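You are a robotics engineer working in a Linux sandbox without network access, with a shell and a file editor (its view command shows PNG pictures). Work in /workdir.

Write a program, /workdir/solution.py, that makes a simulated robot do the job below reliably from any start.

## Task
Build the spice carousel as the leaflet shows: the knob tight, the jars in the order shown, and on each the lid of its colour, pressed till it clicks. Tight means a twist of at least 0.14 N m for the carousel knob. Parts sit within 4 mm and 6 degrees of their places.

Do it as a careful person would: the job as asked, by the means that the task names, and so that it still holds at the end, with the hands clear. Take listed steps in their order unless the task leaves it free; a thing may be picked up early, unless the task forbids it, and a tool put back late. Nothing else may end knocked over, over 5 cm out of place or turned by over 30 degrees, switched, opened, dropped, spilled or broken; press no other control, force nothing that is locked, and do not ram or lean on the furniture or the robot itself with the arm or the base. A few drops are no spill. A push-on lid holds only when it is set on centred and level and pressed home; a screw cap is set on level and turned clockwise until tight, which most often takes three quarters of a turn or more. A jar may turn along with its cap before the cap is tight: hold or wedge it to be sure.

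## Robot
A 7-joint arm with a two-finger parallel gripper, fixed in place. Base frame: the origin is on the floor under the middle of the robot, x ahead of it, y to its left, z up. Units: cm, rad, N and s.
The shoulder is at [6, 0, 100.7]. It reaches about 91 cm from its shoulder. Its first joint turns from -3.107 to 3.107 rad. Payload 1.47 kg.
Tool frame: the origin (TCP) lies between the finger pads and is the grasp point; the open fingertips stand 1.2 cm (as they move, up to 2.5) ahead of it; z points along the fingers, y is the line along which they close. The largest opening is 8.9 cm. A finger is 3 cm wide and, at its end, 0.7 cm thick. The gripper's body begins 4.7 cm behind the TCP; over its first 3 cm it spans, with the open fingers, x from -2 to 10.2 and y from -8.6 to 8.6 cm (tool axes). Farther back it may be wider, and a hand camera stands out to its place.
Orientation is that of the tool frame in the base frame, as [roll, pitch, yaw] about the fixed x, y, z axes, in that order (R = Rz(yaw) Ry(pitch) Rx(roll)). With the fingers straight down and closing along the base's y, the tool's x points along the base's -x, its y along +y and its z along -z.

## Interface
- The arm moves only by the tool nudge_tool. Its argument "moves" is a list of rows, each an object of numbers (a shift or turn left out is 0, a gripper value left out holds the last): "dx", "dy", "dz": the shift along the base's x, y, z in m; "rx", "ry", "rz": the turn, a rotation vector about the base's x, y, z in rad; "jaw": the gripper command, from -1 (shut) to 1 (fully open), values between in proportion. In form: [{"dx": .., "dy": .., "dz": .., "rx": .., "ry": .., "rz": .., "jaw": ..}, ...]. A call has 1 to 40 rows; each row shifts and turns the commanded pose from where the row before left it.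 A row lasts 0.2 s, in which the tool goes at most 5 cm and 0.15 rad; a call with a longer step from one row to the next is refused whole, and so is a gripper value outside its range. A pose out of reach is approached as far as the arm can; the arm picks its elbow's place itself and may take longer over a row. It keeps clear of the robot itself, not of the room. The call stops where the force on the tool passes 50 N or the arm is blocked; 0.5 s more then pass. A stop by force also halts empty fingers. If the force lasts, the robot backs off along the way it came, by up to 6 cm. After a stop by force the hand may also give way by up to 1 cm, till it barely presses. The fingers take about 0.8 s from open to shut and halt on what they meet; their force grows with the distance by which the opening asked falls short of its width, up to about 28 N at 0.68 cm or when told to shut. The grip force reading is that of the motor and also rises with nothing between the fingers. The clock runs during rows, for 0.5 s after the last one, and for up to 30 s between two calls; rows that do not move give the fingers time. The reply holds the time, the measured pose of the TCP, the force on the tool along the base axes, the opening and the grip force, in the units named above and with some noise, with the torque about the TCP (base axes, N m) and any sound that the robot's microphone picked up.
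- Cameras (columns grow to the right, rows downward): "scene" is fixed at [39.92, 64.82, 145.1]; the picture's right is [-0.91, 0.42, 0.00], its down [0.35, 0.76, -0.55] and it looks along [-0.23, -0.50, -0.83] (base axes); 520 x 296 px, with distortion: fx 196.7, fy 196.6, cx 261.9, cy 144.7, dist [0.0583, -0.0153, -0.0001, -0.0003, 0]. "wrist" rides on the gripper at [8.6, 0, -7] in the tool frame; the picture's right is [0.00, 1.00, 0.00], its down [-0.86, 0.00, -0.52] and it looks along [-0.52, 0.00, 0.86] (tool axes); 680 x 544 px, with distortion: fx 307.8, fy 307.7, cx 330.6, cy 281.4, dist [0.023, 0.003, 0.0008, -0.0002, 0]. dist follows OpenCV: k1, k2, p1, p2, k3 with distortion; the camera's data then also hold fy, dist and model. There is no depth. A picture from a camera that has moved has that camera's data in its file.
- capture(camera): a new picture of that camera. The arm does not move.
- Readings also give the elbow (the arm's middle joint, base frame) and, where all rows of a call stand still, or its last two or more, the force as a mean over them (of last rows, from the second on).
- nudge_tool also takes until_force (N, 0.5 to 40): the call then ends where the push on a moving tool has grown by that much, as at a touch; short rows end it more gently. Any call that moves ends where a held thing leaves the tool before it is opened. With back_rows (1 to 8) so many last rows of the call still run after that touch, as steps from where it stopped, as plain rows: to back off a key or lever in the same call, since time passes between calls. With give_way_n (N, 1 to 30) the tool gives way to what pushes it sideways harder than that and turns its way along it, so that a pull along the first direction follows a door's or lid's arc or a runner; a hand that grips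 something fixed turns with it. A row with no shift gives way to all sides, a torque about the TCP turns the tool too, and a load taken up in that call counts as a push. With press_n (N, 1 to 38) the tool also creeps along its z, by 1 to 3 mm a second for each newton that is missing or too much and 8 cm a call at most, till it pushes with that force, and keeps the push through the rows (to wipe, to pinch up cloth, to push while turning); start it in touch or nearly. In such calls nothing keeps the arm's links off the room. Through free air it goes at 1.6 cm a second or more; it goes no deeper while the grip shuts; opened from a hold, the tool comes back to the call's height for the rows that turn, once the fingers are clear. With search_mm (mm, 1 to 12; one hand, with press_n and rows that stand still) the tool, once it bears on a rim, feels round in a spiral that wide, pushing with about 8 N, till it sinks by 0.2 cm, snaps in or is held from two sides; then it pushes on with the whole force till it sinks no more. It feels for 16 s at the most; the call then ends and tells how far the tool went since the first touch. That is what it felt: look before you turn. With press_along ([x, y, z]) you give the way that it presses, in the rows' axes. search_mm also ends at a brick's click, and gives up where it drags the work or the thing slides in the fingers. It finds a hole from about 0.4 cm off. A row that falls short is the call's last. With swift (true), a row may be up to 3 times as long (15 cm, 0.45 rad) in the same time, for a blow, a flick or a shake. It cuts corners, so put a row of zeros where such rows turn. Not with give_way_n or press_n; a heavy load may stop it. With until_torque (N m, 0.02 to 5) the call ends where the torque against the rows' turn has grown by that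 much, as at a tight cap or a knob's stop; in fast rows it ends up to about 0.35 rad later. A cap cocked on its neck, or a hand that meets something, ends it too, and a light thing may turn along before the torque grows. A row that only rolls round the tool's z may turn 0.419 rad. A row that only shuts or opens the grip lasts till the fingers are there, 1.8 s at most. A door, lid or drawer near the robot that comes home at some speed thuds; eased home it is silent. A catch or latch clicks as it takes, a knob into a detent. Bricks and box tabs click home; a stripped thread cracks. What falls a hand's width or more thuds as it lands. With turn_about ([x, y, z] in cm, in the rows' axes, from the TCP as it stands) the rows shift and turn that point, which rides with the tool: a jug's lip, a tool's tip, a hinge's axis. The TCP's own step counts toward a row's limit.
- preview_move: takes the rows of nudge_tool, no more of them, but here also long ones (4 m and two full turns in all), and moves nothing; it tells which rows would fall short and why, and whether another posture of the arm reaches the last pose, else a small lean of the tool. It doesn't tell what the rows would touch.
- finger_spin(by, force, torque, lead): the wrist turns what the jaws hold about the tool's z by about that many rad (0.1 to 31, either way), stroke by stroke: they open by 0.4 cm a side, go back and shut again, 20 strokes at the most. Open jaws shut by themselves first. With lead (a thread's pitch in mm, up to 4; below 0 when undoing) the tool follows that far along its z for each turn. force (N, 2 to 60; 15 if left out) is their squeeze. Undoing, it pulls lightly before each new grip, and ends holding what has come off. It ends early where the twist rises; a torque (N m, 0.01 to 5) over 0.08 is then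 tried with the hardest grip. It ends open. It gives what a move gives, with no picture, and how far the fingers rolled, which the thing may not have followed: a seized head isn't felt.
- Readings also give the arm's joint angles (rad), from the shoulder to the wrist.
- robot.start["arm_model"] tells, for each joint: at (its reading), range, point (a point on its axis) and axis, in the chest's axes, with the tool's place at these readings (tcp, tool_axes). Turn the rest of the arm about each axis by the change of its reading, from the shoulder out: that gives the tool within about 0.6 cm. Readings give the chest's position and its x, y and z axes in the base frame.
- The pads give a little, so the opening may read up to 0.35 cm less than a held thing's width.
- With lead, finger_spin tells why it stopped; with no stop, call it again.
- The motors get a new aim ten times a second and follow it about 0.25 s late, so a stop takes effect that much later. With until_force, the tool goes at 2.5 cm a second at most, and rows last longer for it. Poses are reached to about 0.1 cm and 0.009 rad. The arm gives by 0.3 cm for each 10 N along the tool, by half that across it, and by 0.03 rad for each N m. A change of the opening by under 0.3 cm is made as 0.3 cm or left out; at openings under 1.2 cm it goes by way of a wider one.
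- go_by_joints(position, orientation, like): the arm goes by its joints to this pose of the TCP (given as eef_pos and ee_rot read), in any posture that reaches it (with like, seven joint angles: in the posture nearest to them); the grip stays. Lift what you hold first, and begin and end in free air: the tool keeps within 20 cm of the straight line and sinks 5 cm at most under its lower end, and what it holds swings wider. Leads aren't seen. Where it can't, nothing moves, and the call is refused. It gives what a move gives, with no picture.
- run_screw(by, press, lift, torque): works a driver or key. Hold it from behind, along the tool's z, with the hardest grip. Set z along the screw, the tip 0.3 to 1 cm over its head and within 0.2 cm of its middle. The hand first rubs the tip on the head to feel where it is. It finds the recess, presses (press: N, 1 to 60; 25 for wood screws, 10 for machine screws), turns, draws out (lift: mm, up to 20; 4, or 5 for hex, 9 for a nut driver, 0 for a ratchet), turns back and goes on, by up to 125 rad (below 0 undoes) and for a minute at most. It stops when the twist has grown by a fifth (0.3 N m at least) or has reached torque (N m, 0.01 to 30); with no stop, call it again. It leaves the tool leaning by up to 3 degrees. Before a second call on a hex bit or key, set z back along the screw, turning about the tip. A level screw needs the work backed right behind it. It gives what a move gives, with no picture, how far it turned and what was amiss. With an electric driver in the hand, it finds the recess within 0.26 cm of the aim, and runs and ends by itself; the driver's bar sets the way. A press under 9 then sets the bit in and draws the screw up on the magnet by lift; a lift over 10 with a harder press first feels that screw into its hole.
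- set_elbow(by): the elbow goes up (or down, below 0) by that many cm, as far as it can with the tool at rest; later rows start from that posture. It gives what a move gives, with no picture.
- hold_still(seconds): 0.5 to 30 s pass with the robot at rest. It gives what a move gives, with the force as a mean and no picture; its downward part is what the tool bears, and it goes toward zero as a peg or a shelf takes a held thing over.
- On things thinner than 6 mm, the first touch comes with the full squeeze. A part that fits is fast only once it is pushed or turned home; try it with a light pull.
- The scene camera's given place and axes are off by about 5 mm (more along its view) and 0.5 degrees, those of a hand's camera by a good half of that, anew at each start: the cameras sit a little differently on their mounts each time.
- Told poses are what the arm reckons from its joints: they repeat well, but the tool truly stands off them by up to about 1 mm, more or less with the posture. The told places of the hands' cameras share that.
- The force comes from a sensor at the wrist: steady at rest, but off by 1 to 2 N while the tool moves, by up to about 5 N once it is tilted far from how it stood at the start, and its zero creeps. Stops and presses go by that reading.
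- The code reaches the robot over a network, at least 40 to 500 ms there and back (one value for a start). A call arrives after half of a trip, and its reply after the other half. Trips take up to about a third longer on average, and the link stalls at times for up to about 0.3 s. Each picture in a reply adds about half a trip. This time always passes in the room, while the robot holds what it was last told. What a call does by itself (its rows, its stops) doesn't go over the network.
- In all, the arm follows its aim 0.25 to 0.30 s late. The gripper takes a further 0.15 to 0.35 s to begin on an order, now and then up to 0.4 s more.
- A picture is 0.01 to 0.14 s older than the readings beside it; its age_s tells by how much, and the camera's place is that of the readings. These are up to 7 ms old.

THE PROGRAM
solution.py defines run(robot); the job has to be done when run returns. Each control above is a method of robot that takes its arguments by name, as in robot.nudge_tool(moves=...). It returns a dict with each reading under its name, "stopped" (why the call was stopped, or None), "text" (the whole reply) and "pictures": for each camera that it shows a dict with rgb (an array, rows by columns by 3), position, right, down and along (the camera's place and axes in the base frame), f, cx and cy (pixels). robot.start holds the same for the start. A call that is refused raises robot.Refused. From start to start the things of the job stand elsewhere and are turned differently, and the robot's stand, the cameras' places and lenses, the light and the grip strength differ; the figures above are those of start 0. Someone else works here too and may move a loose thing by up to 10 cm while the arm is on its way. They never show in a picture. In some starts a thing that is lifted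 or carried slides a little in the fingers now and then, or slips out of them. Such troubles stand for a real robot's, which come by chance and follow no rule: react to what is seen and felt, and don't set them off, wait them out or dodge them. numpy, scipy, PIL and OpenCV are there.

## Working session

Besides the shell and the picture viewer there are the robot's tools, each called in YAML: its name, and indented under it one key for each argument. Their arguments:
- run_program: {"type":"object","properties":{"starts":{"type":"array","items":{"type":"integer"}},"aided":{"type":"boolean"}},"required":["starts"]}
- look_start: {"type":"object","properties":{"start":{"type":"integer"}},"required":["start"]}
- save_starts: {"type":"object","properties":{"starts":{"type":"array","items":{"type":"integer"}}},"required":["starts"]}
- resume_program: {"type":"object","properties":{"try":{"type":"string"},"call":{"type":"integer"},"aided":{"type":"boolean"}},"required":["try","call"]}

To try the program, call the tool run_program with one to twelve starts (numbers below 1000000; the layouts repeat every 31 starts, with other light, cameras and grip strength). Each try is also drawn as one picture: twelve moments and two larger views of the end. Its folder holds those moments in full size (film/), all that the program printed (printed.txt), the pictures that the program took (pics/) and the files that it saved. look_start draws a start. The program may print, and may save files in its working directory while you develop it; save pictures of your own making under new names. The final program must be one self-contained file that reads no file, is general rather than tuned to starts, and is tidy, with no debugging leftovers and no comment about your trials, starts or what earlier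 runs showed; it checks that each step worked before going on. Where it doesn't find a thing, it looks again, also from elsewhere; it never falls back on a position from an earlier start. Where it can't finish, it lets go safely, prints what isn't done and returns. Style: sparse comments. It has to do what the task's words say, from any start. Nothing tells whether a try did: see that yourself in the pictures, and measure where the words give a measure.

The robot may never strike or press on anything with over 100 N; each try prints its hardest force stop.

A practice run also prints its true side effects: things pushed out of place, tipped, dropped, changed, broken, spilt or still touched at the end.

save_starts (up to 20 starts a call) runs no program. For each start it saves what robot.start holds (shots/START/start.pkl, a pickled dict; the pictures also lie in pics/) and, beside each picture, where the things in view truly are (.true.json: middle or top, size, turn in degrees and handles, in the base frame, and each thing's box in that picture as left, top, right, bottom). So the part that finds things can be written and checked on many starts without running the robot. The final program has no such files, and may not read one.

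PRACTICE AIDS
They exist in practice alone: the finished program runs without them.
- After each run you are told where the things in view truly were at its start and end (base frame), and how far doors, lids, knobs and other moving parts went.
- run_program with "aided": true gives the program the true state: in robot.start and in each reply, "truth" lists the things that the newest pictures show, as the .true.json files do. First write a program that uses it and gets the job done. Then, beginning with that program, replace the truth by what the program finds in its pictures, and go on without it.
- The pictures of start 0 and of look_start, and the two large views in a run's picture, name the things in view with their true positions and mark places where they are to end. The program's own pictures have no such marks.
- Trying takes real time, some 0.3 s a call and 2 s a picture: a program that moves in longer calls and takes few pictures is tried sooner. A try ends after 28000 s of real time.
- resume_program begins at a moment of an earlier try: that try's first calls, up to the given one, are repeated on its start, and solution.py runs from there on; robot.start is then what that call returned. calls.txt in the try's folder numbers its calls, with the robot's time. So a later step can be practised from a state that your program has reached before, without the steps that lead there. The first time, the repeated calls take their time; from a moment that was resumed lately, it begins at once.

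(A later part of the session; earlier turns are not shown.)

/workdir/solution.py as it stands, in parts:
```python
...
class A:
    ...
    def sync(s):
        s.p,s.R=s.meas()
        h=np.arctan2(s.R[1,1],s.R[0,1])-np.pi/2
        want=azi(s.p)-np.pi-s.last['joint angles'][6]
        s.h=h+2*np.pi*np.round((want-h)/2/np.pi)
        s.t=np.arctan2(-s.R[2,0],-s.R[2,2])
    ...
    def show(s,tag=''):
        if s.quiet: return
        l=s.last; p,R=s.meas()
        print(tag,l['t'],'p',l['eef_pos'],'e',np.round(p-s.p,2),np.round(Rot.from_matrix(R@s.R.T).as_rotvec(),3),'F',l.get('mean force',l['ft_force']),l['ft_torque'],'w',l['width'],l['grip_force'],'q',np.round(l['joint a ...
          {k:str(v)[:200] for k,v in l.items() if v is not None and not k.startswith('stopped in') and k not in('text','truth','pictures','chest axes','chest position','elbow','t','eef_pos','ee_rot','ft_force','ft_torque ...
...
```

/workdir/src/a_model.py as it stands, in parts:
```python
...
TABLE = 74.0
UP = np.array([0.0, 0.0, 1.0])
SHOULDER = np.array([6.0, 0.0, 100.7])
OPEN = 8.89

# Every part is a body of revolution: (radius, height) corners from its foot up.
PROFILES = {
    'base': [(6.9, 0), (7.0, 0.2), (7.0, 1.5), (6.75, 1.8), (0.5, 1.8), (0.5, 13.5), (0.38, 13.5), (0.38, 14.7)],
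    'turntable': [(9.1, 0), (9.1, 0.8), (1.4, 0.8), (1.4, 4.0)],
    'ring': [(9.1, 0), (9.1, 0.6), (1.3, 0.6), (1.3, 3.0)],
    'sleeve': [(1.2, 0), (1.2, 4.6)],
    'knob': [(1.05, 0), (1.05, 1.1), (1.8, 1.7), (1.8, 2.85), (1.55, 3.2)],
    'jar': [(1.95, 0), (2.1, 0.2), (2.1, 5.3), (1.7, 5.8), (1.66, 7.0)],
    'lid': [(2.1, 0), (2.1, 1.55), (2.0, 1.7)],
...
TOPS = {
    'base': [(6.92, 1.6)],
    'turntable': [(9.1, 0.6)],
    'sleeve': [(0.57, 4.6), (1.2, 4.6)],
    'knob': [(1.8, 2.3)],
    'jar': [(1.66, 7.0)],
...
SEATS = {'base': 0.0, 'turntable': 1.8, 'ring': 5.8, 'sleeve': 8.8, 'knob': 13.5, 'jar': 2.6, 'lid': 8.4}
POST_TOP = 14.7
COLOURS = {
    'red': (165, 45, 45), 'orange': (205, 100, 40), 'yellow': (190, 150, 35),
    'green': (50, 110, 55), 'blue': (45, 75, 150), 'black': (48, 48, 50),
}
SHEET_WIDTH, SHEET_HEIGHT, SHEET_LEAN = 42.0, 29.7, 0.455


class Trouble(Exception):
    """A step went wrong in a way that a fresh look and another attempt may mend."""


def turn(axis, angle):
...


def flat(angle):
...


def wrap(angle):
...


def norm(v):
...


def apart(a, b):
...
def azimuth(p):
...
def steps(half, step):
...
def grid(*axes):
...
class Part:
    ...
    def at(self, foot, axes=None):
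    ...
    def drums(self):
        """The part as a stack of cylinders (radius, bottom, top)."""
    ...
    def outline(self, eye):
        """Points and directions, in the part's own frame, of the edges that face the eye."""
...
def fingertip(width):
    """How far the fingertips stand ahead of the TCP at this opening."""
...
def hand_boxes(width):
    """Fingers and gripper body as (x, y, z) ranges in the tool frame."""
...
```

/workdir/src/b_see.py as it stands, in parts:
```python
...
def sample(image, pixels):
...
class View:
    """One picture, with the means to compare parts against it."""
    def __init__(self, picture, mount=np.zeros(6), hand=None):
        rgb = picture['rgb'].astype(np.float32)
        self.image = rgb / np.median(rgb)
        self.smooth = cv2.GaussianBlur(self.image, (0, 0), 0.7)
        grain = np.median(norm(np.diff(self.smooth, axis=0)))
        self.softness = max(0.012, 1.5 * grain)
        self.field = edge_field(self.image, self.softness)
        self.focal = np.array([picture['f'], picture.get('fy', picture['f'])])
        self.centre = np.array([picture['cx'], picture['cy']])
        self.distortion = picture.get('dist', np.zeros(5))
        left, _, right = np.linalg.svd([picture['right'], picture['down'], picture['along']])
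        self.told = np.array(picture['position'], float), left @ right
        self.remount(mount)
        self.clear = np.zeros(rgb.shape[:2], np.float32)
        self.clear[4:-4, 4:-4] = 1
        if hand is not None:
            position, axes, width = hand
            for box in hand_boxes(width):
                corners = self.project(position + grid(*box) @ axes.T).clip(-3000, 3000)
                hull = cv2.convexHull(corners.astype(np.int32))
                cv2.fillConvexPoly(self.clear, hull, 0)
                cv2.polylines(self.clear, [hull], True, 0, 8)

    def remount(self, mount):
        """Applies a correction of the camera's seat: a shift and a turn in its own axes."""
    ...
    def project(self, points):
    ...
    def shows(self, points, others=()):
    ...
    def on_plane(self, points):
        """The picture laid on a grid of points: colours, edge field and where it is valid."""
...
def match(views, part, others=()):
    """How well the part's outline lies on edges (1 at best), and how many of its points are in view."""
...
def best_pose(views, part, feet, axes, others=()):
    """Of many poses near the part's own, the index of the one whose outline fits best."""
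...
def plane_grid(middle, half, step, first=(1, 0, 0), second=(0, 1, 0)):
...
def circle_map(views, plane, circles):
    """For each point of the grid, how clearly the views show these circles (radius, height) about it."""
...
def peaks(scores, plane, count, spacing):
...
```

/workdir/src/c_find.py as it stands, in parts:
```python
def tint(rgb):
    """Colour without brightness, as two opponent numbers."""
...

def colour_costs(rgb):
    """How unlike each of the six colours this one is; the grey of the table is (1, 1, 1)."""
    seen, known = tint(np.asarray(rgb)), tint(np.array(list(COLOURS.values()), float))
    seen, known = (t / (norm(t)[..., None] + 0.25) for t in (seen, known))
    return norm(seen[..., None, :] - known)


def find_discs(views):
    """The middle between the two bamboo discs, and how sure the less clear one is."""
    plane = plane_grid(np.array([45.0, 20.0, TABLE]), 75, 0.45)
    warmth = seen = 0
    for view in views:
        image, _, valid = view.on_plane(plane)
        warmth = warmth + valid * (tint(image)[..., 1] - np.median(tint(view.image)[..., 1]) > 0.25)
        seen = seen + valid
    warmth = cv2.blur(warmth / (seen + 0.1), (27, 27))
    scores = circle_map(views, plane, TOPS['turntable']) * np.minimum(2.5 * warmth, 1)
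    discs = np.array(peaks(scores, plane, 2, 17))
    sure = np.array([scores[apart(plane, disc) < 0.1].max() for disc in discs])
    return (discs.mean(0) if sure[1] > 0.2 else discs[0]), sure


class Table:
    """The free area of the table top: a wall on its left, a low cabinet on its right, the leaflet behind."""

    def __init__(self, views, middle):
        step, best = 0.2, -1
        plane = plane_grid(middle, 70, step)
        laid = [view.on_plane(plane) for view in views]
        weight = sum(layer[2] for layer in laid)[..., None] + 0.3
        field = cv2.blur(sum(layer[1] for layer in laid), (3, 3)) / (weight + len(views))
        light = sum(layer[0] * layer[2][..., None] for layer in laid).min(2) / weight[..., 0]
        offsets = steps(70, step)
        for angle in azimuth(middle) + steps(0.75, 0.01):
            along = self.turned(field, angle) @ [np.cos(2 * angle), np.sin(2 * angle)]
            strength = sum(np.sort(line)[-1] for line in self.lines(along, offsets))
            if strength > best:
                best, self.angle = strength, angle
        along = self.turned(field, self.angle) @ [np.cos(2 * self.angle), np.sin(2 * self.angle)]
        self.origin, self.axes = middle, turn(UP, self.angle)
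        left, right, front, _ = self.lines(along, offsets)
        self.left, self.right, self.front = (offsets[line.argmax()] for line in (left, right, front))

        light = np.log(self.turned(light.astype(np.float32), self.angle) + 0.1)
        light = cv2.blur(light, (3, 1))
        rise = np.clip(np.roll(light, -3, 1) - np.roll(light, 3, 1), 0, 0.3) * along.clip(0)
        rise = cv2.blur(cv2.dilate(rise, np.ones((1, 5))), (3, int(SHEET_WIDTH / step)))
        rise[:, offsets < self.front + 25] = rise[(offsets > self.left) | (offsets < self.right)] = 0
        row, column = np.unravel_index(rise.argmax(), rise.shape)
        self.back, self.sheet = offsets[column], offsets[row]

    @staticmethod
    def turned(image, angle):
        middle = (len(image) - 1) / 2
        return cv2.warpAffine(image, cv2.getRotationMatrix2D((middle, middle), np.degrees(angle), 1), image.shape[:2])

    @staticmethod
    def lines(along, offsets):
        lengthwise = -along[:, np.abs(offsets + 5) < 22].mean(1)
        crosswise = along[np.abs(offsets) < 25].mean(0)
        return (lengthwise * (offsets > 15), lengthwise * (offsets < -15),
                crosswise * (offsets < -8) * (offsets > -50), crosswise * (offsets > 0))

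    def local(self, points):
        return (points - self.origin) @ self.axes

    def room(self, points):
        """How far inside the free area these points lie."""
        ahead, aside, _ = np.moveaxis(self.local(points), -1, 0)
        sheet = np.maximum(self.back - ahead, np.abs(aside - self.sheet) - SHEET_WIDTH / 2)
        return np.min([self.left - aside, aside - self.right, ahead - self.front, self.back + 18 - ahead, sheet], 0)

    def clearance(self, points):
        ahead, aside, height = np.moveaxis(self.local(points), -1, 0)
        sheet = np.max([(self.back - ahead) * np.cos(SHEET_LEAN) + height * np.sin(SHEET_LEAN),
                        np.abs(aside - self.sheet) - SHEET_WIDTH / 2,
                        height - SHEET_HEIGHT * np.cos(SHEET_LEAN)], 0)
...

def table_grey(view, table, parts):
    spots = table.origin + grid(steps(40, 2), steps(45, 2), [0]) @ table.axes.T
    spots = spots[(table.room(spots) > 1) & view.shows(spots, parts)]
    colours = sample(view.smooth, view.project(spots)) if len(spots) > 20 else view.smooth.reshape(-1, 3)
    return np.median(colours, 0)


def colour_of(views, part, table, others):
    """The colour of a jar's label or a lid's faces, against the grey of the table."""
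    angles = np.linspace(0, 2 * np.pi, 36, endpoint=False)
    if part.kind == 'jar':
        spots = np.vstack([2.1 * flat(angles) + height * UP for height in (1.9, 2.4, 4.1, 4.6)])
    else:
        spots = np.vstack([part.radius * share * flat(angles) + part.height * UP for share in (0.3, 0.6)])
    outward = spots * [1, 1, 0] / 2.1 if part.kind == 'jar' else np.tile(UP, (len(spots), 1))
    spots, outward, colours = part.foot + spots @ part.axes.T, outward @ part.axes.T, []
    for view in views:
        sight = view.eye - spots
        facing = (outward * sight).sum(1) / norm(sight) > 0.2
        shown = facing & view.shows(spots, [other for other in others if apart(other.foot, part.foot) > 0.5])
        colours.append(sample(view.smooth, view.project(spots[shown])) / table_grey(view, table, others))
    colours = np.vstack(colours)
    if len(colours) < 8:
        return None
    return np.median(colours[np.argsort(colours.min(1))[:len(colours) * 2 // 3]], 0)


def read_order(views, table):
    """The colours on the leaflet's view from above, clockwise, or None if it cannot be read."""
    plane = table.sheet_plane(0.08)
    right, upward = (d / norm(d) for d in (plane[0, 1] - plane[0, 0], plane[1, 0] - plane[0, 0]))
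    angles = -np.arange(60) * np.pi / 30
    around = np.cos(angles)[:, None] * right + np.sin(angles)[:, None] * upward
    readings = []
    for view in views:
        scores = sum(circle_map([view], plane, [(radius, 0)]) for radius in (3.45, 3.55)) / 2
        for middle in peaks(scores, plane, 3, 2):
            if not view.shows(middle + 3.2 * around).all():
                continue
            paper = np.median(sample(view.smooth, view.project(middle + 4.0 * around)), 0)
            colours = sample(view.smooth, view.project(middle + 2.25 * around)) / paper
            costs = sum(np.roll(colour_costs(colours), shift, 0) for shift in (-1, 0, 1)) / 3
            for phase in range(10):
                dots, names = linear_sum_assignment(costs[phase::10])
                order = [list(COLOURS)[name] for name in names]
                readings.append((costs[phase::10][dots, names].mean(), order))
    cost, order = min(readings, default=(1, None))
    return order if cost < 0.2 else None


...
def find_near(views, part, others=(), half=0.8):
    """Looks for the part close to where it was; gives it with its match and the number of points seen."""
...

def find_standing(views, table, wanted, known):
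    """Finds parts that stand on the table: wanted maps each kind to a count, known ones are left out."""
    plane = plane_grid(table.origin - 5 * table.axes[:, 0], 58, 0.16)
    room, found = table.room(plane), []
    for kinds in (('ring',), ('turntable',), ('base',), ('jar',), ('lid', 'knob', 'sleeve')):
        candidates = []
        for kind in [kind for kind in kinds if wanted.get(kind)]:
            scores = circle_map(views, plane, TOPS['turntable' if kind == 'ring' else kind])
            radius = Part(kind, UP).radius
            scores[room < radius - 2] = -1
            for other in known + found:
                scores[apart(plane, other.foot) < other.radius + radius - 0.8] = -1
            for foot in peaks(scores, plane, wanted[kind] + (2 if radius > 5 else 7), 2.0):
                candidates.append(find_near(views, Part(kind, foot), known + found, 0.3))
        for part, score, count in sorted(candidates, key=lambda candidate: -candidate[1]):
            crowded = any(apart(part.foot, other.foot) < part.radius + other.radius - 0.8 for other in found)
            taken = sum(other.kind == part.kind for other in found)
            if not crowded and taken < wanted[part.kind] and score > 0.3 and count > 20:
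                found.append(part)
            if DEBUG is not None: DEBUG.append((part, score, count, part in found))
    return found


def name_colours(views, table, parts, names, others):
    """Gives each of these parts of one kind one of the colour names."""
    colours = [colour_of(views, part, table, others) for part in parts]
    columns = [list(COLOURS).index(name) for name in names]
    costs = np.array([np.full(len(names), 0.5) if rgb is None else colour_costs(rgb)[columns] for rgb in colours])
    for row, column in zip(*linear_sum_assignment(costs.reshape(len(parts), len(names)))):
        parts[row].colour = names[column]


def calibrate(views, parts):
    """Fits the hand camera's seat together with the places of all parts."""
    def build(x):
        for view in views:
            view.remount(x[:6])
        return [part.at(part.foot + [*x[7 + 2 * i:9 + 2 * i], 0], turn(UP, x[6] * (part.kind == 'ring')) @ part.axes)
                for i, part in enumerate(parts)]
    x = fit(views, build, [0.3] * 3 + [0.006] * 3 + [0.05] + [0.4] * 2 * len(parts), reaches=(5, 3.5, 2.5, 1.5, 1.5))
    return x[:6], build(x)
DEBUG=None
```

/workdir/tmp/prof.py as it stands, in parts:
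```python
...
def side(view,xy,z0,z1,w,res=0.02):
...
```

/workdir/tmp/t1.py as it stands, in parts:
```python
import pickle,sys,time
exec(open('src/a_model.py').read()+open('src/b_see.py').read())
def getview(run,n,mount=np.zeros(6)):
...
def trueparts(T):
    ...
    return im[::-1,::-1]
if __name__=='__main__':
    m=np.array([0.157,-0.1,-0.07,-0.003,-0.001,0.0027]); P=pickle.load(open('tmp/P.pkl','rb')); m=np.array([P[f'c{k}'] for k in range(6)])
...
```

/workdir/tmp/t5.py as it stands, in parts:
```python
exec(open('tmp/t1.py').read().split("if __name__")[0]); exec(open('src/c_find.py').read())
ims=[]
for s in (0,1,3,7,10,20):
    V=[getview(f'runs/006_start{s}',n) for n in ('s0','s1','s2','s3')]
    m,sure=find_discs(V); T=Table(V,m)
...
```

```bash
cd /workdir; python - <<'E'
s=open('src/c_find.py').read()
a=s.index('class Table'); b=s.index('    def local(self, points):\n        return (points - self.origin)')
s=s[:a]+'''class Table:
    """The free area of the table top: a wall on its left, a low cabinet on its right, the leaflet behind."""

    def __init__(self, views, middle):
        step = 0.2
        offsets = steps(64, step)
        laid = [view.on_plane(plane_grid(middle, 64, step)) for view in views]
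        lengthwise, crosswise = np.abs(offsets + 5) < 22, np.abs(offsets) < 25

        def turned(image, angle):
            centre = (len(image) - 1) / 2
            spin = cv2.getRotationMatrix2D((centre, centre), np.degrees(angle), 1)
            return cv2.warpAffine(image, spin, image.shape[:2])

        def crossing(field, angle):
            return turned(field, angle) @ np.array([np.cos(2 * angle), np.sin(2 * angle)], np.float32)

        def straightness(angle):
            edges = crossing(joint, angle)
            return (edges[:, lengthwise].mean(1).clip(max=0) ** 4).sum() + (edges[crosswise].mean(0).clip(0) ** 4).sum()

        joint = sum(field for _, field, _ in laid)
        angle = max(azimuth(middle) + steps(0.75, 0.008), key=straightness)
        self.origin, self.axes = middle, turn(UP, angle)

        # Only a line that lies on the table top is in the same place in every view.
        sides = []
        for _, field, valid in laid:
            seen = turned(valid, angle)[:, lengthwise].mean(1)
            line = -crossing(field, angle)[:, lengthwise].mean(1) / (seen + 0.1)
            sides.append(np.where(seen > 0.35, np.convolve(line, [0.2] * 5, 'same'), np.inf))
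        sides = np.sort(sides, 0)
        sides = np.where(np.isfinite(sides[1]), sides[0], 0)
        self.left, self.right = (offsets[(sides * (side * offsets > 22)).argmax()] for side in (1, -1))
        edges = crossing(joint, angle)
        self.front = offsets[(edges[crosswise].mean(0) * (offsets < -12) * (offsets > -48)).argmax()]

        weight = sum(valid for _, _, valid in laid) + 1e-3
        light = turned(sum(image.min(2) * valid for image, _, valid in laid) / weight, angle)
        light = np.log(light + 0.1)
        rise = np.clip(np.roll(light, -3, 1) - np.roll(light, 3, 1), 0, 0.3) * edges.clip(0, 1)
        rise = cv2.blur(cv2.dilate(rise, np.ones((1, 5))), (3, int(SHEET_WIDTH / step)))
        rise[:, offsets < 0] = rise[(offsets > self.left) | (offsets < self.right)] = 0
        row, column = np.unravel_index(rise.argmax(), rise.shape)
        self.back, self.sheet = offsets[column], offsets[row]

'''+s[b:]
a=s.index('def colour_costs'); b=s.index('def find_discs')
s=s[:a]+'''def colour_cost(rgb, name):
    """How unlike the named colour this one is; the grey of the table is (1, 1, 1)."""
    seen, known = tint(rgb), tint(np.array(SHADES[name]))
    cost = norm(seen / (norm(seen)[..., None] + 0.25) - known / (norm(known) + 0.25))
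    return cost + (name == 'black') * np.maximum(rgb.mean(-1) - 0.65, 0)


'''+s[b:]
s=s.replace("""            costs = sum(np.roll(colour_costs(colours), shift, 0) for shift in (-1, 0, 1)) / 3
""","""            costs = np.stack([colour_cost(colours, name) for name in COLOURS], 1)
            costs = sum(np.roll(costs, shift, 0) for shift in (-1, 0, 1)) / 3
""").replace("order = [list(COLOURS)[name] for name in names]","order = [COLOURS[name] for name in names]")
a=s.index('def colour_of'); b=s.index('def read_order')
s=s[:a]+'''def colour_of(views, part, table, others):
    """The colour of a jar's label, the sleeve's bore or any other part's top, against the grey of the table."""
    around = flat(np.linspace(0, 2 * np.pi, 36, endpoint=False))
    radii, heights = SWATCHES[part.kind]
    spots = np.vstack([radius * around + height * UP for radius, height in grid(radii, heights)])
    outward = spots * [1, 1, 0] / part.radius if part.kind == 'jar' else np.tile(UP, (len(spots), 1))
    spots, outward, colours = part.foot + spots @ part.axes.T, outward @ part.axes.T, []
    others = [other for other in others if other.name != part.name]
    for view in views:
        sight = view.eye - spots
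        shown = ((outward * sight).sum(1) / norm(sight) > 0.2) & view.shows(spots, others)
        colours.append(sample(view.smooth, view.project(spots[shown])) / table_grey(view, table))
    colours = np.vstack(colours)
    if len(colours) < 8:
        return None
    return np.median(colours[np.argsort(colours.min(1))[:len(colours) * 2 // 3]], 0)


def off_colour(rgb, kind, colour):
    return 0.3 if rgb is None else colour_cost(rgb, colour or ('black' if kind in ('base', 'sleeve') else 'bamboo'))


'''+s[b:]
a=s.index('def table_grey'); b=s.index('def colour_of')
s=s[:a]+'''def table_grey(view, table):
    if view.grey is None:
        spots = table.origin + grid(steps(40, 2), steps(45, 2), [0]) @ table.axes.T
        spots = spots[(table.room(spots) > 1) & view.shows(spots)]
        colours = sample(view.smooth, view.project(spots)) if len(spots) > 20 else view.smooth.reshape(-1, 3)
        warmth = tint(colours)[:, 1]
        view.grey = np.median(colours[warmth < np.percentile(warmth, 20) + 0.15], 0)
    return view.grey


'''+s[b:]
a=s.index('def find_standing'); b=s.index('def calibrate')
s=s[:a]+'''def find_standing(views, table, wanted, known):
    """Finds those of the wanted (kind, colour) parts that stand on the table clear of the known ones."""
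    plane = plane_grid(table.origin - 5 * table.axes[:, 0], 58, 0.16)
    room, found = table.room(plane), []
    for kinds in (('base', 'turntable', 'ring'), ('jar',), ('lid', 'knob', 'sleeve')):
        names, spots, others = [name for name in wanted if name[0] in kinds], [], known + found
        for kind in sorted({kind for kind, _ in names}):
            scores = circle_map(views, plane, TOPS[kind])
            radius = Part(kind, UP).radius
            scores[room < radius - 3] = -1
            for other in others:
                scores[apart(plane, other.foot) < other.radius + radius - 0.8] = -1
            for foot in peaks(scores, plane, sum(name[0] == kind for name in wanted) + (2 if radius > 5 else 7), 2):
                part, score, count = find_near(views, Part(kind, foot), others, 0.3)
                if count > 20 and score > 0.17:
                    spots.append((part, score, colour_of(views, part, table, others)))
        if not spots:
            continue
        merit = np.array([[(score - 0.6 * off_colour(rgb, *name) + 0.1).clip(0) * (part.kind == name[0])
                           for name in names] for part, score, rgb in spots])
        if DEBUG is not None: DEBUG.append((spots, names, merit.copy()))
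        while merit.max() > 0.15:
            row, column = np.unravel_index(merit.argmax(), merit.shape)
            part = Part(names[column][0], spots[row][0].foot, spots[row][0].axes, names[column][1])
            found.append(part)
            merit[[apart(part.foot, spot.foot) < part.radius + spot.radius - 0.8 for spot, _, _ in spots]] = 0
            merit[:, column] = 0
    return found


'''+s[b:]
open('src/c_find.py','w').write(s)
s=open('src/a_model.py').read()
a=s.index('COLOURS = {'); b=s.index('SHEET_WIDTH')
s=s[:a]+'''COLOURS = ('red', 'orange', 'yellow', 'green', 'blue', 'black')
SHADES = {
    'red': (1.3, 0.45, 0.43), 'orange': (1.7, 0.85, 0.4), 'yellow': (1.5, 1.17, 0.33), 'green': (0.5, 0.9, 0.5),
    'blue': (0.5, 0.72, 1.3), 'black': (0.4, 0.4, 0.4), 'bamboo': (1.5, 1.15, 0.72),
}
# Where a part's colour is read: radii and heights.
SWATCHES = {
    'base': ([3, 5], [1.8]), 'turntable': ([4, 7], [0.8]), 'ring': ([2.8, 8.6], [0.6]), 'sleeve': ([0.2], [4.6]),
    'knob': ([0.5, 1.1], [3.2]), 'jar': ([2.1], [1.9, 2.4, 4.1, 4.6]), 'lid': ([0.6, 1.3], [1.7]),
}
'''+s[b:]
s=s.replace("    'turntable': [(9.1, 0.6)],\n","    'turntable': [(9.1, 0.6)],\n    'ring': [(9.1, 0.5)],\n")
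open('src/a_model.py','w').write(s)
s=open('src/b_see.py').read()
s=s.replace("        self.remount(mount)\n        self.clear","        self.remount(mount)\n        self.grey = None\n        self.clear")
open('src/b_see.py','w').write(s)
E
cat > tmp/t4.py <<'E'
exec(open('tmp/t1.py').read().split("if __name__")[0]); exec(open('src/c_find.py').read())
BIG=[(k,None) for k in('base','turntable','ring')]; SMALL=[('sleeve',None),('knob',None)]+[(k,c) for k in('jar','lid') for c in COLOURS]; C={}
def report(D,P):
    out={}
    for spots,names,merit in D:
        for j,n in enumerate(names):
            p=[p for p in P if (p.kind,p.colour)==n]
            own=np.array([bool(p) and apart(s[0].foot,p[0].foot)<1 and s[0].kind==n[0] for s in spots])
            o=out.setdefault(n[0],[1,1,0]); o[0]=min(o[0],max([s[1] for s,k in zip(spots,own) if k]+[0])); o[1]=min(o[1],merit[own,j].max(initial=0)); o[2]=max(o[2],merit[~own,j].max(initial=0))
    return ' '.join(f'{k} {v[0]:.2f}/{v[1]:.2f}/{v[2]:.2f}' for k,v in out.items())
if __name__=='__main__':
  for s in (0,1,3,7,10,20):
    V=[getview(f'runs/006_start{s}',n) for n in ('s0','s1','s2','s3')]
    TP=trueparts({t['name']:t for v in V for t in v.truth}.values())
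    t=time.time(); m,sure=find_discs(V); T=Table(V,m); DEBUG=[]
    P=find_standing(V,T,BIG,[]); mount,P=calibrate(V,P); T=Table(V,m)
    P+=find_standing(V,T,SMALL,P)
    mount,P=calibrate(V,P)
    print(s,round(time.time()-t,1),np.round([T.left-T.right,T.back-T.front],1),len(P),mount.round(3),read_order(V,T))
    E={p.name:(p.foot-q.foot)[:2] for p in P for q in TP if q.name==p.name}; e=np.array(list(E.values())); print('  err',e.mean(0).round(2),e.std(0).round(2),{n:v.round(1) for n,v in E.items() if norm(v)>0.3})
    print('  ',report(DEBUG,P))
    for p in P: C.setdefault(p.name,[]).append(colour_of(V,p,T,P))
  for n in sorted(C): c=np.array(C[n]); print(n,(c.mean(0)*100).round(),tint(c).mean(0).round(2),tint(c).std(0).round(2),end=' | ')
E
python tmp/t4.py
```

```text
0 8.6 [76.6 48. ] 17 [ 0.022  0.111 -0.13   0.001 -0.002  0.009] ['red', 'black', 'blue', 'orange', 'green', 'yellow']
  err [-0.05 -0.04] [0.1  0.06] {}
   base 0.45/0.50/0.27 turntable 0.53/0.61/0.39 ring 0.62/0.71/0.32 jar 0.48/0.55/0.53 sleeve 0.52/0.54/0.00 knob 0.66/0.73/0.68 lid 0.61/0.66/0.65
1 8.1 [77.2 48.6] 17 [ 0.171 -0.022 -0.18  -0.001 -0.001 -0.005] ['red', 'black', 'blue', 'orange', 'green', 'yellow']
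  err [-0.02  0.05] [0.08 0.11] {}
   base 0.33/0.40/0.27 turntable 0.43/0.51/0.50 ring 0.50/0.59/0.27 jar 0.48/0.56/0.54 sleeve 0.57/0.65/0.08 knob 0.59/0.66/0.66 lid 0.67/0.70/0.66
3 8.1 [75.  44.8] 17 [-0.096 -0.094  0.335  0.003  0.     0.009] ['red', 'black', 'blue', 'orange', 'green', 'yellow']
  err [-0.07  0.  ] [0.06 0.07] {}
   base 0.38/0.35/0.00 turntable 0.42/0.50/0.46 ring 0.48/0.56/0.27 jar 0.47/0.55/0.55 sleeve 0.58/0.49/0.00 knob 0.69/0.75/0.60 lid 0.64/0.67/0.67
7 8.1 [75.8 47.4] 17 [ 0.196  0.338 -0.328  0.003  0.002  0.004] ['red', 'black', 'blue', 'orange', 'green', 'yellow']
  err [ 0.08 -0.01] [0.07 0.07] {}
   base 0.27/0.28/0.00 turntable 0.35/0.44/0.36 ring 0.40/0.48/0.00 jar 0.43/0.51/0.56 sleeve 0.65/0.47/0.00 knob 0.68/0.77/0.62 lid 0.58/0.62/0.65
10 8.3 [75.2 47.6] 17 [ 0.352  0.061  0.382  0.001  0.006 -0.006] ['red', 'black', 'blue', 'orange', 'green', 'yellow']
  err [-0.14 -0.02] [0.1  0.07] {'red lid': array([-0.3, -0. ])}
   base 0.27/0.26/0.00 turntable 0.43/0.51/0.38 ring 0.51/0.59/0.27 jar 0.43/0.51/0.47 sleeve 0.47/0.36/0.00 knob 0.59/0.67/0.59 lid 0.56/0.55/0.69
20 7.9 [75.4 48.4] 17 [ 0.202 -0.072 -0.236 -0.    -0.001 -0.008] ['red', 'black', 'blue', 'orange', 'green', 'yellow']
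  err [-0.13 -0.  ] [0.06 0.08] {}
   base 0.29/0.34/0.00 turntable 0.39/0.47/0.43 ring 0.41/0.49/0.00 jar 0.44/0.48/0.51 sleeve 0.61/0.61/0.00 knob 0.66/0.75/0.64 lid 0.32/0.39/0.64
base [45. 46. 48.] [-0.01 -0.04] [0.01 0.02] | black jar [27. 27. 27.] [ 0.01 -0.02] [0.02 0.03] | black lid [55. 55. 57.] [ 0.   -0.03] [0.02 0.03] | blue jar [34. 48. 81.] [-0.29 -0.62] [0.03 0.04] | blue lid [ 90. 106. 152.] [-0.14 -0.39] [0.03 0.06] | green jar [34. 58. 32.] [-0.48  0.29] [0.08 0.02] | green lid [52. 92. 52.] [-0.5   0.26] [0.05 0.05] | knob [157. 127.  85.] [0.19 0.44] [0.01 0.04] | orange jar [113.  57.  27.] [0.61 0.9 ] [0.02 0.05] | orange lid [175.  90.  45.] [0.6  0.88] [0.05 0.18] | red jar [86. 28. 25.] [0.96 0.59] [0.07 0.05] | red lid [145.  69.  68.] [0.66 0.35] [0.13 0.09] | ring [130. 103.  67.] [0.21 0.46] [0.01 0.01] | sleeve [28. 29. 30.] [-0.03 -0.05] [0.05 0.09] | turntable [126.  97.  58.] [0.22 0.55] [0.   0.01] | yellow jar [85. 66. 23.] [0.24 0.98] [0.03 0.07] | yellow lid [147. 118.  49.] [0.2  0.89] [0.02 0.25] | 
```

```bash
cd /workdir; sed -i "s/'turntable': (\[4, 7\], \[0.8\])/'turntable': ([5.9], [0.8])/" src/a_model.py; cat > tmp/t6.py <<'E'
exec(open('tmp/t4.py').read().split("if __name__")[0])
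for s in (0,1,3,7,10,20):
    V=[getview(f'runs/006_start{s}',n) for n in ('s0','s1','s2','s3')]
    parts=trueparts({t['name']:t for v in V for t in v.truth}.values())
    def build(x):
        for view in V: view.remount(x[:6])
        return [part.at(part.foot + [*x[8 + 2 * i:10 + 2 * i], x[7]], turn(UP, x[6] * (part.kind == 'ring')) @ part.axes) for i, part in enumerate(parts)]
    x = fit(V, build, [0.3] * 3 + [0.006] * 3 + [0.05,1.0] + [0.4] * 2 * len(parts), reaches=(5, 3.5, 2.5, 1.5, 1.5,1.5))
    print(s,x[:8].round(3),x[8:].reshape(-1,2).mean(0).round(2),x[8:].reshape(-1,2).std(0).round(2))
E
python tmp/t6.py
```

```text
Traceback (most recent call last):
  File "/workdir/tmp/t6.py", line 1, in <module>
    exec(open('tmp/t4.py').read().split("if __name__")[0])
    ~~~~^^^^^^^^^^^^^^^^^^^^^^^^^^^^^^^^^^^^^^^^^^^^^^^^^^
  File "<string>", line 1
    exec(open('tmp/t1.py').read().split("
                                        ^
SyntaxError: unterminated string literal (detected at line 1)
```

```bash
cd /workdir; sed -i "1s/.*/exec(open('tmp\/t1.py').read().split('if __name__')[0]); exec(open('src\/c_find.py').read())/" tmp/t6.py; python tmp/t6.py
```

```text
0 [ 0.009  0.018  0.115  0.001 -0.003  0.009  0.007 -0.264] [-0.04 -0.03] [0.1  0.06]
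1 [ 0.182  0.067 -0.435 -0.001 -0.    -0.005 -0.008  0.289] [-0.03  0.04] [0.08 0.1 ]
3 [-0.097 -0.115  0.391  0.003  0.     0.009  0.002 -0.051] [-0.06  0.01] [0.06 0.07]
7 [ 0.196  0.342 -0.338  0.003  0.002  0.004 -0.001  0.014] [ 0.08 -0.01] [0.07 0.07]
10 [ 0.346  0.009  0.52   0.001  0.006 -0.007 -0.005 -0.156] [-0.1  -0.04] [0.16 0.09]
20 [ 0.199 -0.103 -0.148 -0.    -0.002 -0.008 -0.003 -0.098] [-0.12 -0.  ] [0.06 0.08]
```

```bash
cd /workdir; sed -n '/^def run/,$p' runs/012_start0/solution.py | tail -22; grep -n "press\|snap" runs/012_start0/printed.txt | cut -c1-330 | tail -8; sed -n '/^def run/,$p' runs/010_start0/solution.py | tail -16;  cut -c1-420 runs/010_start0/printed.txt | tail -5; sed -n '/^def run/,$p' runs/011_start0/solution.py;  cut -c1-420 runs/011_start0/printed.txt | tail -14
```

```text
    print(a.T['bamboo jar ring'],a.T['carousel knob'])
    ang=np.radians(a.T['bamboo jar ring']['yaw']+180)
    hole=b+5.9*unit(ang+1.047)
    ang+=1.047
    for n,zg,z0 in (('red spice jar',7+0.6,2.6),('red jar lid',0.3+2.36,8.2)):
        k=a.xy(n); tag=n.split()[-1]
        a.quiet=True
        h=azi(k)+np.pi
        a.go([*k,H],h,0,jaw=0.5)
        a.go([*k,Z+zg]); a.quiet=False; a.jaw(0)
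        a.snap(tag+'_grip')
        a.quiet=True
        a.go([*k,H]); a.go([*hole,H],ang+np.pi)
        a.quiet=False
        a.go([*hole,Z+zg+(7 if tag=='jar' else 10.2)]); a.snap(tag+'_over')
        a.go([*hole,Z+zg+z0-0.5],until_force=4,step=1)
        a.snap(tag+'_on')
        if tag=='lid':
            for f in (8,15,25):
                a.raw([{}]*5,press_n=f,press_along=[0,0,-1]); a.snap(f'press{f}'); print(a.T[n])
        a.jaw(5.0)
        a.go([*a.p[:2],H]); a.snap(tag+'_after'); print(a.T[n])
19:raw 330.1 p [49.34, 43.26, 85.03] e [ 0.05  0.07 -0.08] [0.002 0.001 0.   ] F [-5.12, -5.86, 22.59] [-0.23, 0.3, 0.05] w 4.1 27.8 q [0.68 0.13 2.  ] {'heard': 'snap'}
    H=97
    b=np.array([46.9,48.5]); k=np.array([40.5,22.4])
    a.quiet=True
    h=azi(k)+np.pi
    a.go([*k,H],h,0,jaw=0.3)
    a.go([*k,Z+1.4+2.4]); a.jaw(0)
    a.snap('knob_grip')
    a.quiet=False
    a.go([*k,H]); a.go([*b,H],azi(b)+np.pi)
    a.go([*b,Z+14.7+3.8+0.5]); a.snap('knob_over')
    a.go([*b,Z+14.7+3.8-1.5],until_force=3,step=0.3)
    a.snap('knob_on')
    for i in range(3):
        a.last=robot.finger_spin(by=12,force=15,torque=0.2,lead=1.25); a.show('spin'); a.sync()
        a.snap(f'spin{i}')
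        if a.last['stopped']: break
 87.4 p [46.91, 48.61, 93.11] e [0.01 0.11 0.11] [ 0.001 -0.003  0.003] F [-0.1, 0.0, 0.0] [-0.01, 0.0, 0.0] w 3.56 28.1 q [ 1.27 -0.6  -0.2 ] {}
 89.4 p [46.95, 48.52, 92.41] e [0.05 0.02 1.41] [-0.001 -0.004  0.003] F [-0.1, -0.3, 0.3] [-0.07, -0.03, 0.0] w 3.56 28.5 q [ 1.27 -0.6  -0.21] {'stopped': "stopped in row 5: the force on the tool changed by as much as was asked; the commanded pose now lies on the row's line, as far along as the tool got"}
spin 133.7 p [47.04, 48.46, 92.15] e [ 0.09 -0.06 -0.26] [-0.012 -0.005 -2.568] F [-0.1, 0.06, 0.05] [0.0, -0.01, 0.02] w 5.18 0.1 q [ 1.14 -0.4   2.42] {'fingers rolled': '12.008', 'strokes': '5'}
spin 186.6 p [47.01, 48.48, 92.15] e [-0.03  0.02  0.  ] [0.01  0.009 0.555] F [0.1, -0.2, 0.12] [0.01, 0.03, 0.02] w 5.26 0.0 q [ 0.95 -0.12  1.96] {'fingers rolled': '12.008', 'strokes': '5'}
spin 238.2 p [46.96, 48.5, 92.0] e [-0.05  0.02 -0.15] [0.011 0.006 0.571] F [-0.26, -0.15, 0.26] [0.0, -0.01, 0.01] w 5.18 0.0 q [0.85 0.03 1.44] {'fingers rolled': '12.008', 'strokes': '5'}
def run(robot):
    a=A(robot)
    H=101
    b=np.array([46.9,48.5])
    a.go([*b,91.4],azi(b)+np.pi,0)
    for i in range(3):
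        a.last=robot.finger_spin(by=12,force=15,torque=0.2,lead=1.25); a.show('spin'); a.sync(); print(a.last['text'].split('chest axes')[1])
        if a.last['fingers rolled']<11.5: break
    a.snap('tight')
    a.go([*b,H],azi(b)+np.pi,0)
    a.snap('tight2')
    ang=np.radians(a.T['bamboo jar ring']['yaw']+180); print(a.T['carousel base'],a.T['carousel knob'])
    hole=b+5.9*unit(ang)
    for n,zg,z0 in (('red spice jar',7+0.6,2.6),('red jar lid',0.3+2.36,8.2)):
        k=a.xy(n); tag=n.split()[-1]
        a.quiet=True
        h=azi(k)+np.pi
        a.go([*k,H],h,0,jaw=0.5)
        a.go([*k,Z+zg]); a.quiet=False; a.jaw(0)
        a.snap(tag+'_grip')
        a.quiet=True
        a.go([*k,H]); a.go([*hole,H],ang+np.pi)
        a.quiet=False
        a.go([*hole,Z+zg+(7 if tag=='jar' else 10.2)]); a.snap(tag+'_over')
        a.go([*hole,Z+zg+z0-0.5],until_force=4,step=1)
        a.snap(tag+'_on')
        if tag=='lid':
            for f in (8,15,25):
                a.raw([{}]*5,press_n=f,press_along=[0,0,-1]); a.snap(f'press{f}'); print(a.T[n])
        a.jaw(5.0)
        a.go([*a.p[:2],H]); a.snap(tag+'_after'); print(a.T[n])
: [[1.0, 0.0, 0.0], [0.0, 1.0, 0.0], [0.0, 0.0, 1.0]]
fingers rolled: 4.573
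strokes: 4
stopped: the twist at the wrist rose to the torque asked for
 272.2 p [46.92, 48.54, 100.93] e [ 0.02  0.04 -0.07] [0.002 0.003 0.001] F [-0.2, -0.3, 0.2] [0.03, -0.03, 0.01] w 5.33 0.0 q [0.7  0.28 0.08] {}
Traceback (most recent call last):
  File "solution.py", line 72, in run
    ang=np.radians(a.T['bamboo jar ring']['yaw']+180); print(a.T['carousel base'],a.T['carousel knob'])
                                                             ~~~^^^^^^^^^^^^^^^^^
KeyError: 'carousel base'
```

```bash
cd /workdir; python - <<'E'
s=open('src/c_find.py').read()
s=s.replace("        if DEBUG is not None: DEBUG.append((spots, names, merit.copy()))\n","        if DEBUG is not None: DEBUG.append((spots, names, merit.copy()))  #DEV\n").replace("DEBUG=None\n","DEBUG=None  #DEV\n")
s=s.replace("""        while merit.max() > 0.15:
            row, column = np.unravel_index(merit.argmax(), merit.shape)
            part = Part(names[column][0], spots[row][0].foot, spots[row][0].axes, names[column][1])
            found.append(part)
            merit[[apart(part.foot, spot.foot) < part.radius + spot.radius - 0.8 for spot, _, _ in spots]] = 0
            merit[:, column] = 0
""","""        left, rows = merit.copy(), []
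        while left.max() > 0.15:
            row, column = np.unravel_index(left.argmax(), left.shape)
            rows.append(row)
            part = spots[row][0]
            left[[apart(part.foot, spot.foot) < part.radius + spot.radius - 0.8 for spot, _, _ in spots]] = 0
            left[:, column] = 0
        for row, column in zip(*linear_sum_assignment(-merit[rows])):
            part = spots[rows[row]][0]
            if merit[rows[row], column] > 0:
                found.append(Part(part.kind, part.foot, part.axes, names[column][1]))
""")
open('src/c_find.py','w').write(s)
E
cat > src/d_arm.py <<'E'


def attitude(heading, tilt):
    """Tool axes with the camera looking toward the heading; a tilt below 0 raises the camera's side."""
    return turn(UP, heading) @ turn((0, -1, 0), tilt) @ np.diag([-1.0, 1.0, -1.0])


def stretch(position, axes):
    """Distance from the shoulder to the wrist joint at this tool pose."""
    along = axes[..., 2]
    offset = SHOULDER - (position - 24.68 * along)
    depth = (offset * along).sum(-1)
    return np.hypot(depth, np.sqrt(np.maximum((offset ** 2).sum(-1) - depth ** 2, 0)) - 7.6)


def bearing(position, heading, tilt):
    return azimuth(position - 24.68 * np.sin(tilt)[..., None] * flat(heading))


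def roll(position, heading, tilt):
    """About what the last joint reads at this pose."""
    return wrap(bearing(position, heading, tilt) - heading - np.pi)


def within_reach(position, heading, tilt):
    axes = attitude(heading, tilt)
    inner = apart(position - 24.68 * axes[..., 2], SHOULDER)
    return (stretch(position, axes) < MAX_STRETCH) & (inner > 19) & (np.abs(roll(position, heading, tilt)) < MAX_ROLL)


def leaned(position, axes):
    """These tool axes, leaned outward no more than is needed to reach the position."""
    options = turn(flat(azimuth(position) - np.pi / 2), np.arange(0, 0.9, 0.01)) @ axes
    return options[np.maximum(stretch(position, options), MAX_STRETCH).argmin()]


class Arm:
    """Moves the tool between poses given as position, heading and tilt."""

    def __init__(self, robot):
        self.robot, self.heard = robot, ''
        self.take(robot.start)
        self.resync()
        self.heading, self.tilt = np.arctan2(-self.axes[0, 1], self.axes[1, 1]), 0.0

    def take(self, reply):
        self.reply, self.width = reply, reply['width']
        self.position = np.array(reply['eef_pos'], float)
        self.axes = Rotation.from_euler('xyz', reply['ee_rot']).as_matrix()
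        self.heard += str(reply.get('heard') or '')
        self.stopped = reply.get('stopped')
        self.short = any('reach' in key for key in reply)
        logreply(self)  #DEV

    def resync(self):
        self.aim = self.position, self.axes

    def send(self, rows, **options):
        for first in range(0, len(rows), 40):
            self.take(self.robot.nudge_tool(moves=rows[first:first + 40], **options))
            if self.stopped or self.short:
                return

    def path(self, stops):
        position, heading, tilt = self.aim[0], self.heading, self.tilt
        for goal, new_heading, new_tilt in stops:
            turning = wrap(new_heading - heading)
            rolls = roll(position, heading, tilt), roll(goal, new_heading, new_tilt)
            swing = wrap(bearing(goal, new_heading, new_tilt) - bearing(position, heading, tilt))
            turning += 2 * np.pi * np.round((swing + rolls[0] - rolls[1] - turning) / (2 * np.pi))
            count = int(max(norm(goal - position) / 3.5, np.hypot(turning, new_tilt - tilt) / 0.12)) + 1
            for share in np.arange(1, count + 1) / count:
                point = position + share * (goal - position)
                yield point, leaned(point, attitude(heading + share * turning, tilt + share * (new_tilt - tilt)))
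            position, heading, tilt = goal, new_heading, new_tilt

    def follow(self, stops, opening=None, **options):
        """Goes through these poses; tells whether it got to the last one without being stopped."""
        for _ in range(3):
            rows = []
            for position, axes in list(self.path(stops)):
                step = np.r_[(position - self.aim[0]) / 100, Rotation.from_matrix(axes @ self.aim[1].T).as_rotvec()]
                count = int(max(norm(step[:3]) / 0.048, norm(step[3:]) / 0.145)) + 1
                rows += [dict(zip(('dx', 'dy', 'dz', 'rx', 'ry', 'rz'), (step / count).tolist()))] * count
                self.aim = position, axes
            if opening is not None:
                rows[0] = dict(rows[0], jaw=2 * min(opening / OPEN, 1) - 1)
            self.send(rows, **options)
            _, self.heading, self.tilt = stops[-1]
            twisted = Rotation.from_matrix(self.axes @ self.aim[1].T).magnitude()
            if not (self.stopped or self.short) and norm(self.position - self.aim[0]) < 0.35 and twisted < 0.025:
                return True
            self.resync()
            if twisted > 0.1:
                self.read_attitude()
            if self.stopped:
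                return False
            stops = stops[-1:]
        raise Trouble('the arm does not reach its goal')

    def read_attitude(self):
        self.heading = np.arctan2(-self.axes[0, 1], self.axes[1, 1])
        self.tilt = np.arctan2(-self.axes[2, 0], -self.axes[2, 2])

    def move(self, position, **options):
        return self.follow([(position, self.heading, self.tilt)], **options)

    def set_opening(self, width):
        self.send([{'jaw': 2 * min(width / OPEN, 1) - 1}])

    def press(self, force, rows=3, **options):
        self.send([{}] * rows, press_n=force, press_along=[0, 0, -1], **options)
        self.resync()

    def spin(self, **options):
        self.take(self.robot.finger_spin(**options))
        self.resync()
        self.read_attitude()

    def straighten(self):
        """Brings the elbow back above the line from the shoulder to the hand."""
        if abs(self.reply['joint angles'][2]) > 0.45:
            like = [azimuth(self.position), 0.1, 0, 1.6, 0, 1.5, roll(self.position, self.heading, self.tilt)]
            try:
                self.take(self.robot.go_by_joints(position=self.reply['eef_pos'], orientation=self.reply['ee_rot'],
                                                  like=[float(angle) for angle in like]))
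            except self.robot.Refused:
                return
            self.resync()


def grip_width(kind):
    return 2 * GRIPS[kind][0]


def held_foot(kind, tilt):
    """Where a part's foot lies in the tool frame when it is gripped with this tilt."""
    along = np.clip(1.4 * tilt, -0.8, 0.8)
    height = GRIPS[kind][1] + (1.5 - abs(along)) * abs(np.sin(tilt))
    return np.array([along + height * np.sin(tilt), 0, fingertip(grip_width(kind)) + height * np.cos(tilt)])


def skin(boxes, spacing):
    points = []
    for box in boxes:
        cloud = grid(*[np.linspace(low, high, int(abs(high - low) / spacing) + 2) for low, high in box])
        points.append(cloud[((cloud == cloud.min(0)) | (cloud == cloud.max(0))).any(1)])
    return np.vstack(points)


def hand_clouds(width):
    """Points on the fingers, and on the rest of the hand with its plug, camera and wrist, in the tool frame."""
    boxes = hand_boxes(width)
    fingers = [box for box in boxes if box[2][1] > fingertip(width) - 2]
    fittings = [((-5.1, -2), (-2, 2), (-12.5, -8.2)), ((7.3, 10.1), (-1.7, 1.7), (-9.7, -6.5)),
                ((3.5, 7.5), (-1, 1), (-12.5, -10))]
    around = flat(np.linspace(0, 2 * np.pi, 16, endpoint=False))
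    wrist = [around * radii - depth * UP for depth, radii in (
        (10, [2.7, 5, 0]), (12.5, [3.2, 4.6, 0]), (15, 3.9), (20, 6), (25, 6.2), (32, 6.2))]
    return skin(fingers, 0.9), np.vstack([skin([box for box in boxes if box not in fingers] + fittings, 1.3), *wrist])


def clearance(points, table, parts):
    """The least distance of each cloud of points from the room and from the parts, taken as solid down to the table."""
    least = table.clearance(points).min(-1)
    middle = points.reshape(-1, 3).mean(0)
    for part in parts:
        if apart(part.foot, middle) < part.radius + 16:
            distance = apart(points, part.foot)
            for radius, _, top in part.drums():
                least = np.minimum(least, np.maximum(distance - radius, points[..., 2] - part.foot[2] - top).min(-1))
    return least


def pose_costs(kind, foot, lift, opening, tilts, table, parts):
    """For each tilt and heading, how cramped it is to hold the part with its foot here; inf where it cannot be."""
    fingers, body = hand_clouds(opening)
    costs = np.full((len(tilts), len(HEADINGS)), np.inf)
    for row, tilt in enumerate(tilts):
        axes = attitude(HEADINGS, tilt)
        position = foot - axes @ held_foot(kind, tilt)
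        good = within_reach(position + lift * UP, HEADINGS, tilt)
        if good.any():
            near, far = (clearance(position[good, None] + cloud @ np.swapaxes(axes[good], 1, 2), table, parts)
                         for cloud in (fingers, body))
            cost = np.exp(-near / 0.35) + np.exp((0.4 - far) / 0.5) + 0.01 * roll(position, HEADINGS, tilt)[good] ** 2
            costs[row, good] = np.where((near > 0) & (far > 0.3), cost, np.inf)
    return costs
E
cat > src/e_job.py <<'E'


class Job:
    def __init__(self, robot):
        self.robot, self.arm = robot, Arm(robot)
        self.random = np.random.default_rng(0)
        self.mount = np.zeros(6)
        self.table = self.order = None
        self.loose = {}
        self.built = {}
        self.first_hole = 0
        self.held = None
        self.done = set()

    # Looking

    def look(self):
        picture = self.robot.capture(camera='wrist')['pictures']['wrist']
        logview(self, picture)  #DEV
        return View(picture, self.mount, (self.arm.position, self.arm.axes, self.arm.width))

    def parts(self, *without):
        return [part for part in (*self.built.values(), *self.loose.values()) if part.name not in without]

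    def overlook(self, middle, turns):
        """Pictures of the whole table from above its middle, with the camera looking these ways."""
        way, views = azimuth(middle), []
        for swing, tilt, height in turns:
            position = SHOULDER + min(apart(middle, SHOULDER) - 14, 52) * flat(way) - 6 * flat(way + swing)
            position[2] = TABLE + height
            self.travel(position, way + swing, tilt, OPEN)
            views.append(self.look())
        return views

    def get_bearings(self):
        arm, start = self.arm, self.robot.start['pictures']
        views = [View(start['scene']), View(start['wrist'], hand=(arm.position, arm.axes, arm.width))]
        middle, sure = find_discs(views)
        if sure[0] < 0.2:
            middle = SHOULDER + 60 * flat(0.3)
        for swing in (-1.6, -0.6, 0.6, 1.6):
            position = SHOULDER + 40 * flat(azimuth(middle))
            position[2] = TABLE + 40
            drift = azimuth(position) - azimuth(arm.position)
            arm.follow([(position, arm.heading + drift, 0.0), (position, azimuth(middle) + swing, 0.0)], OPEN)
            arm.straighten()
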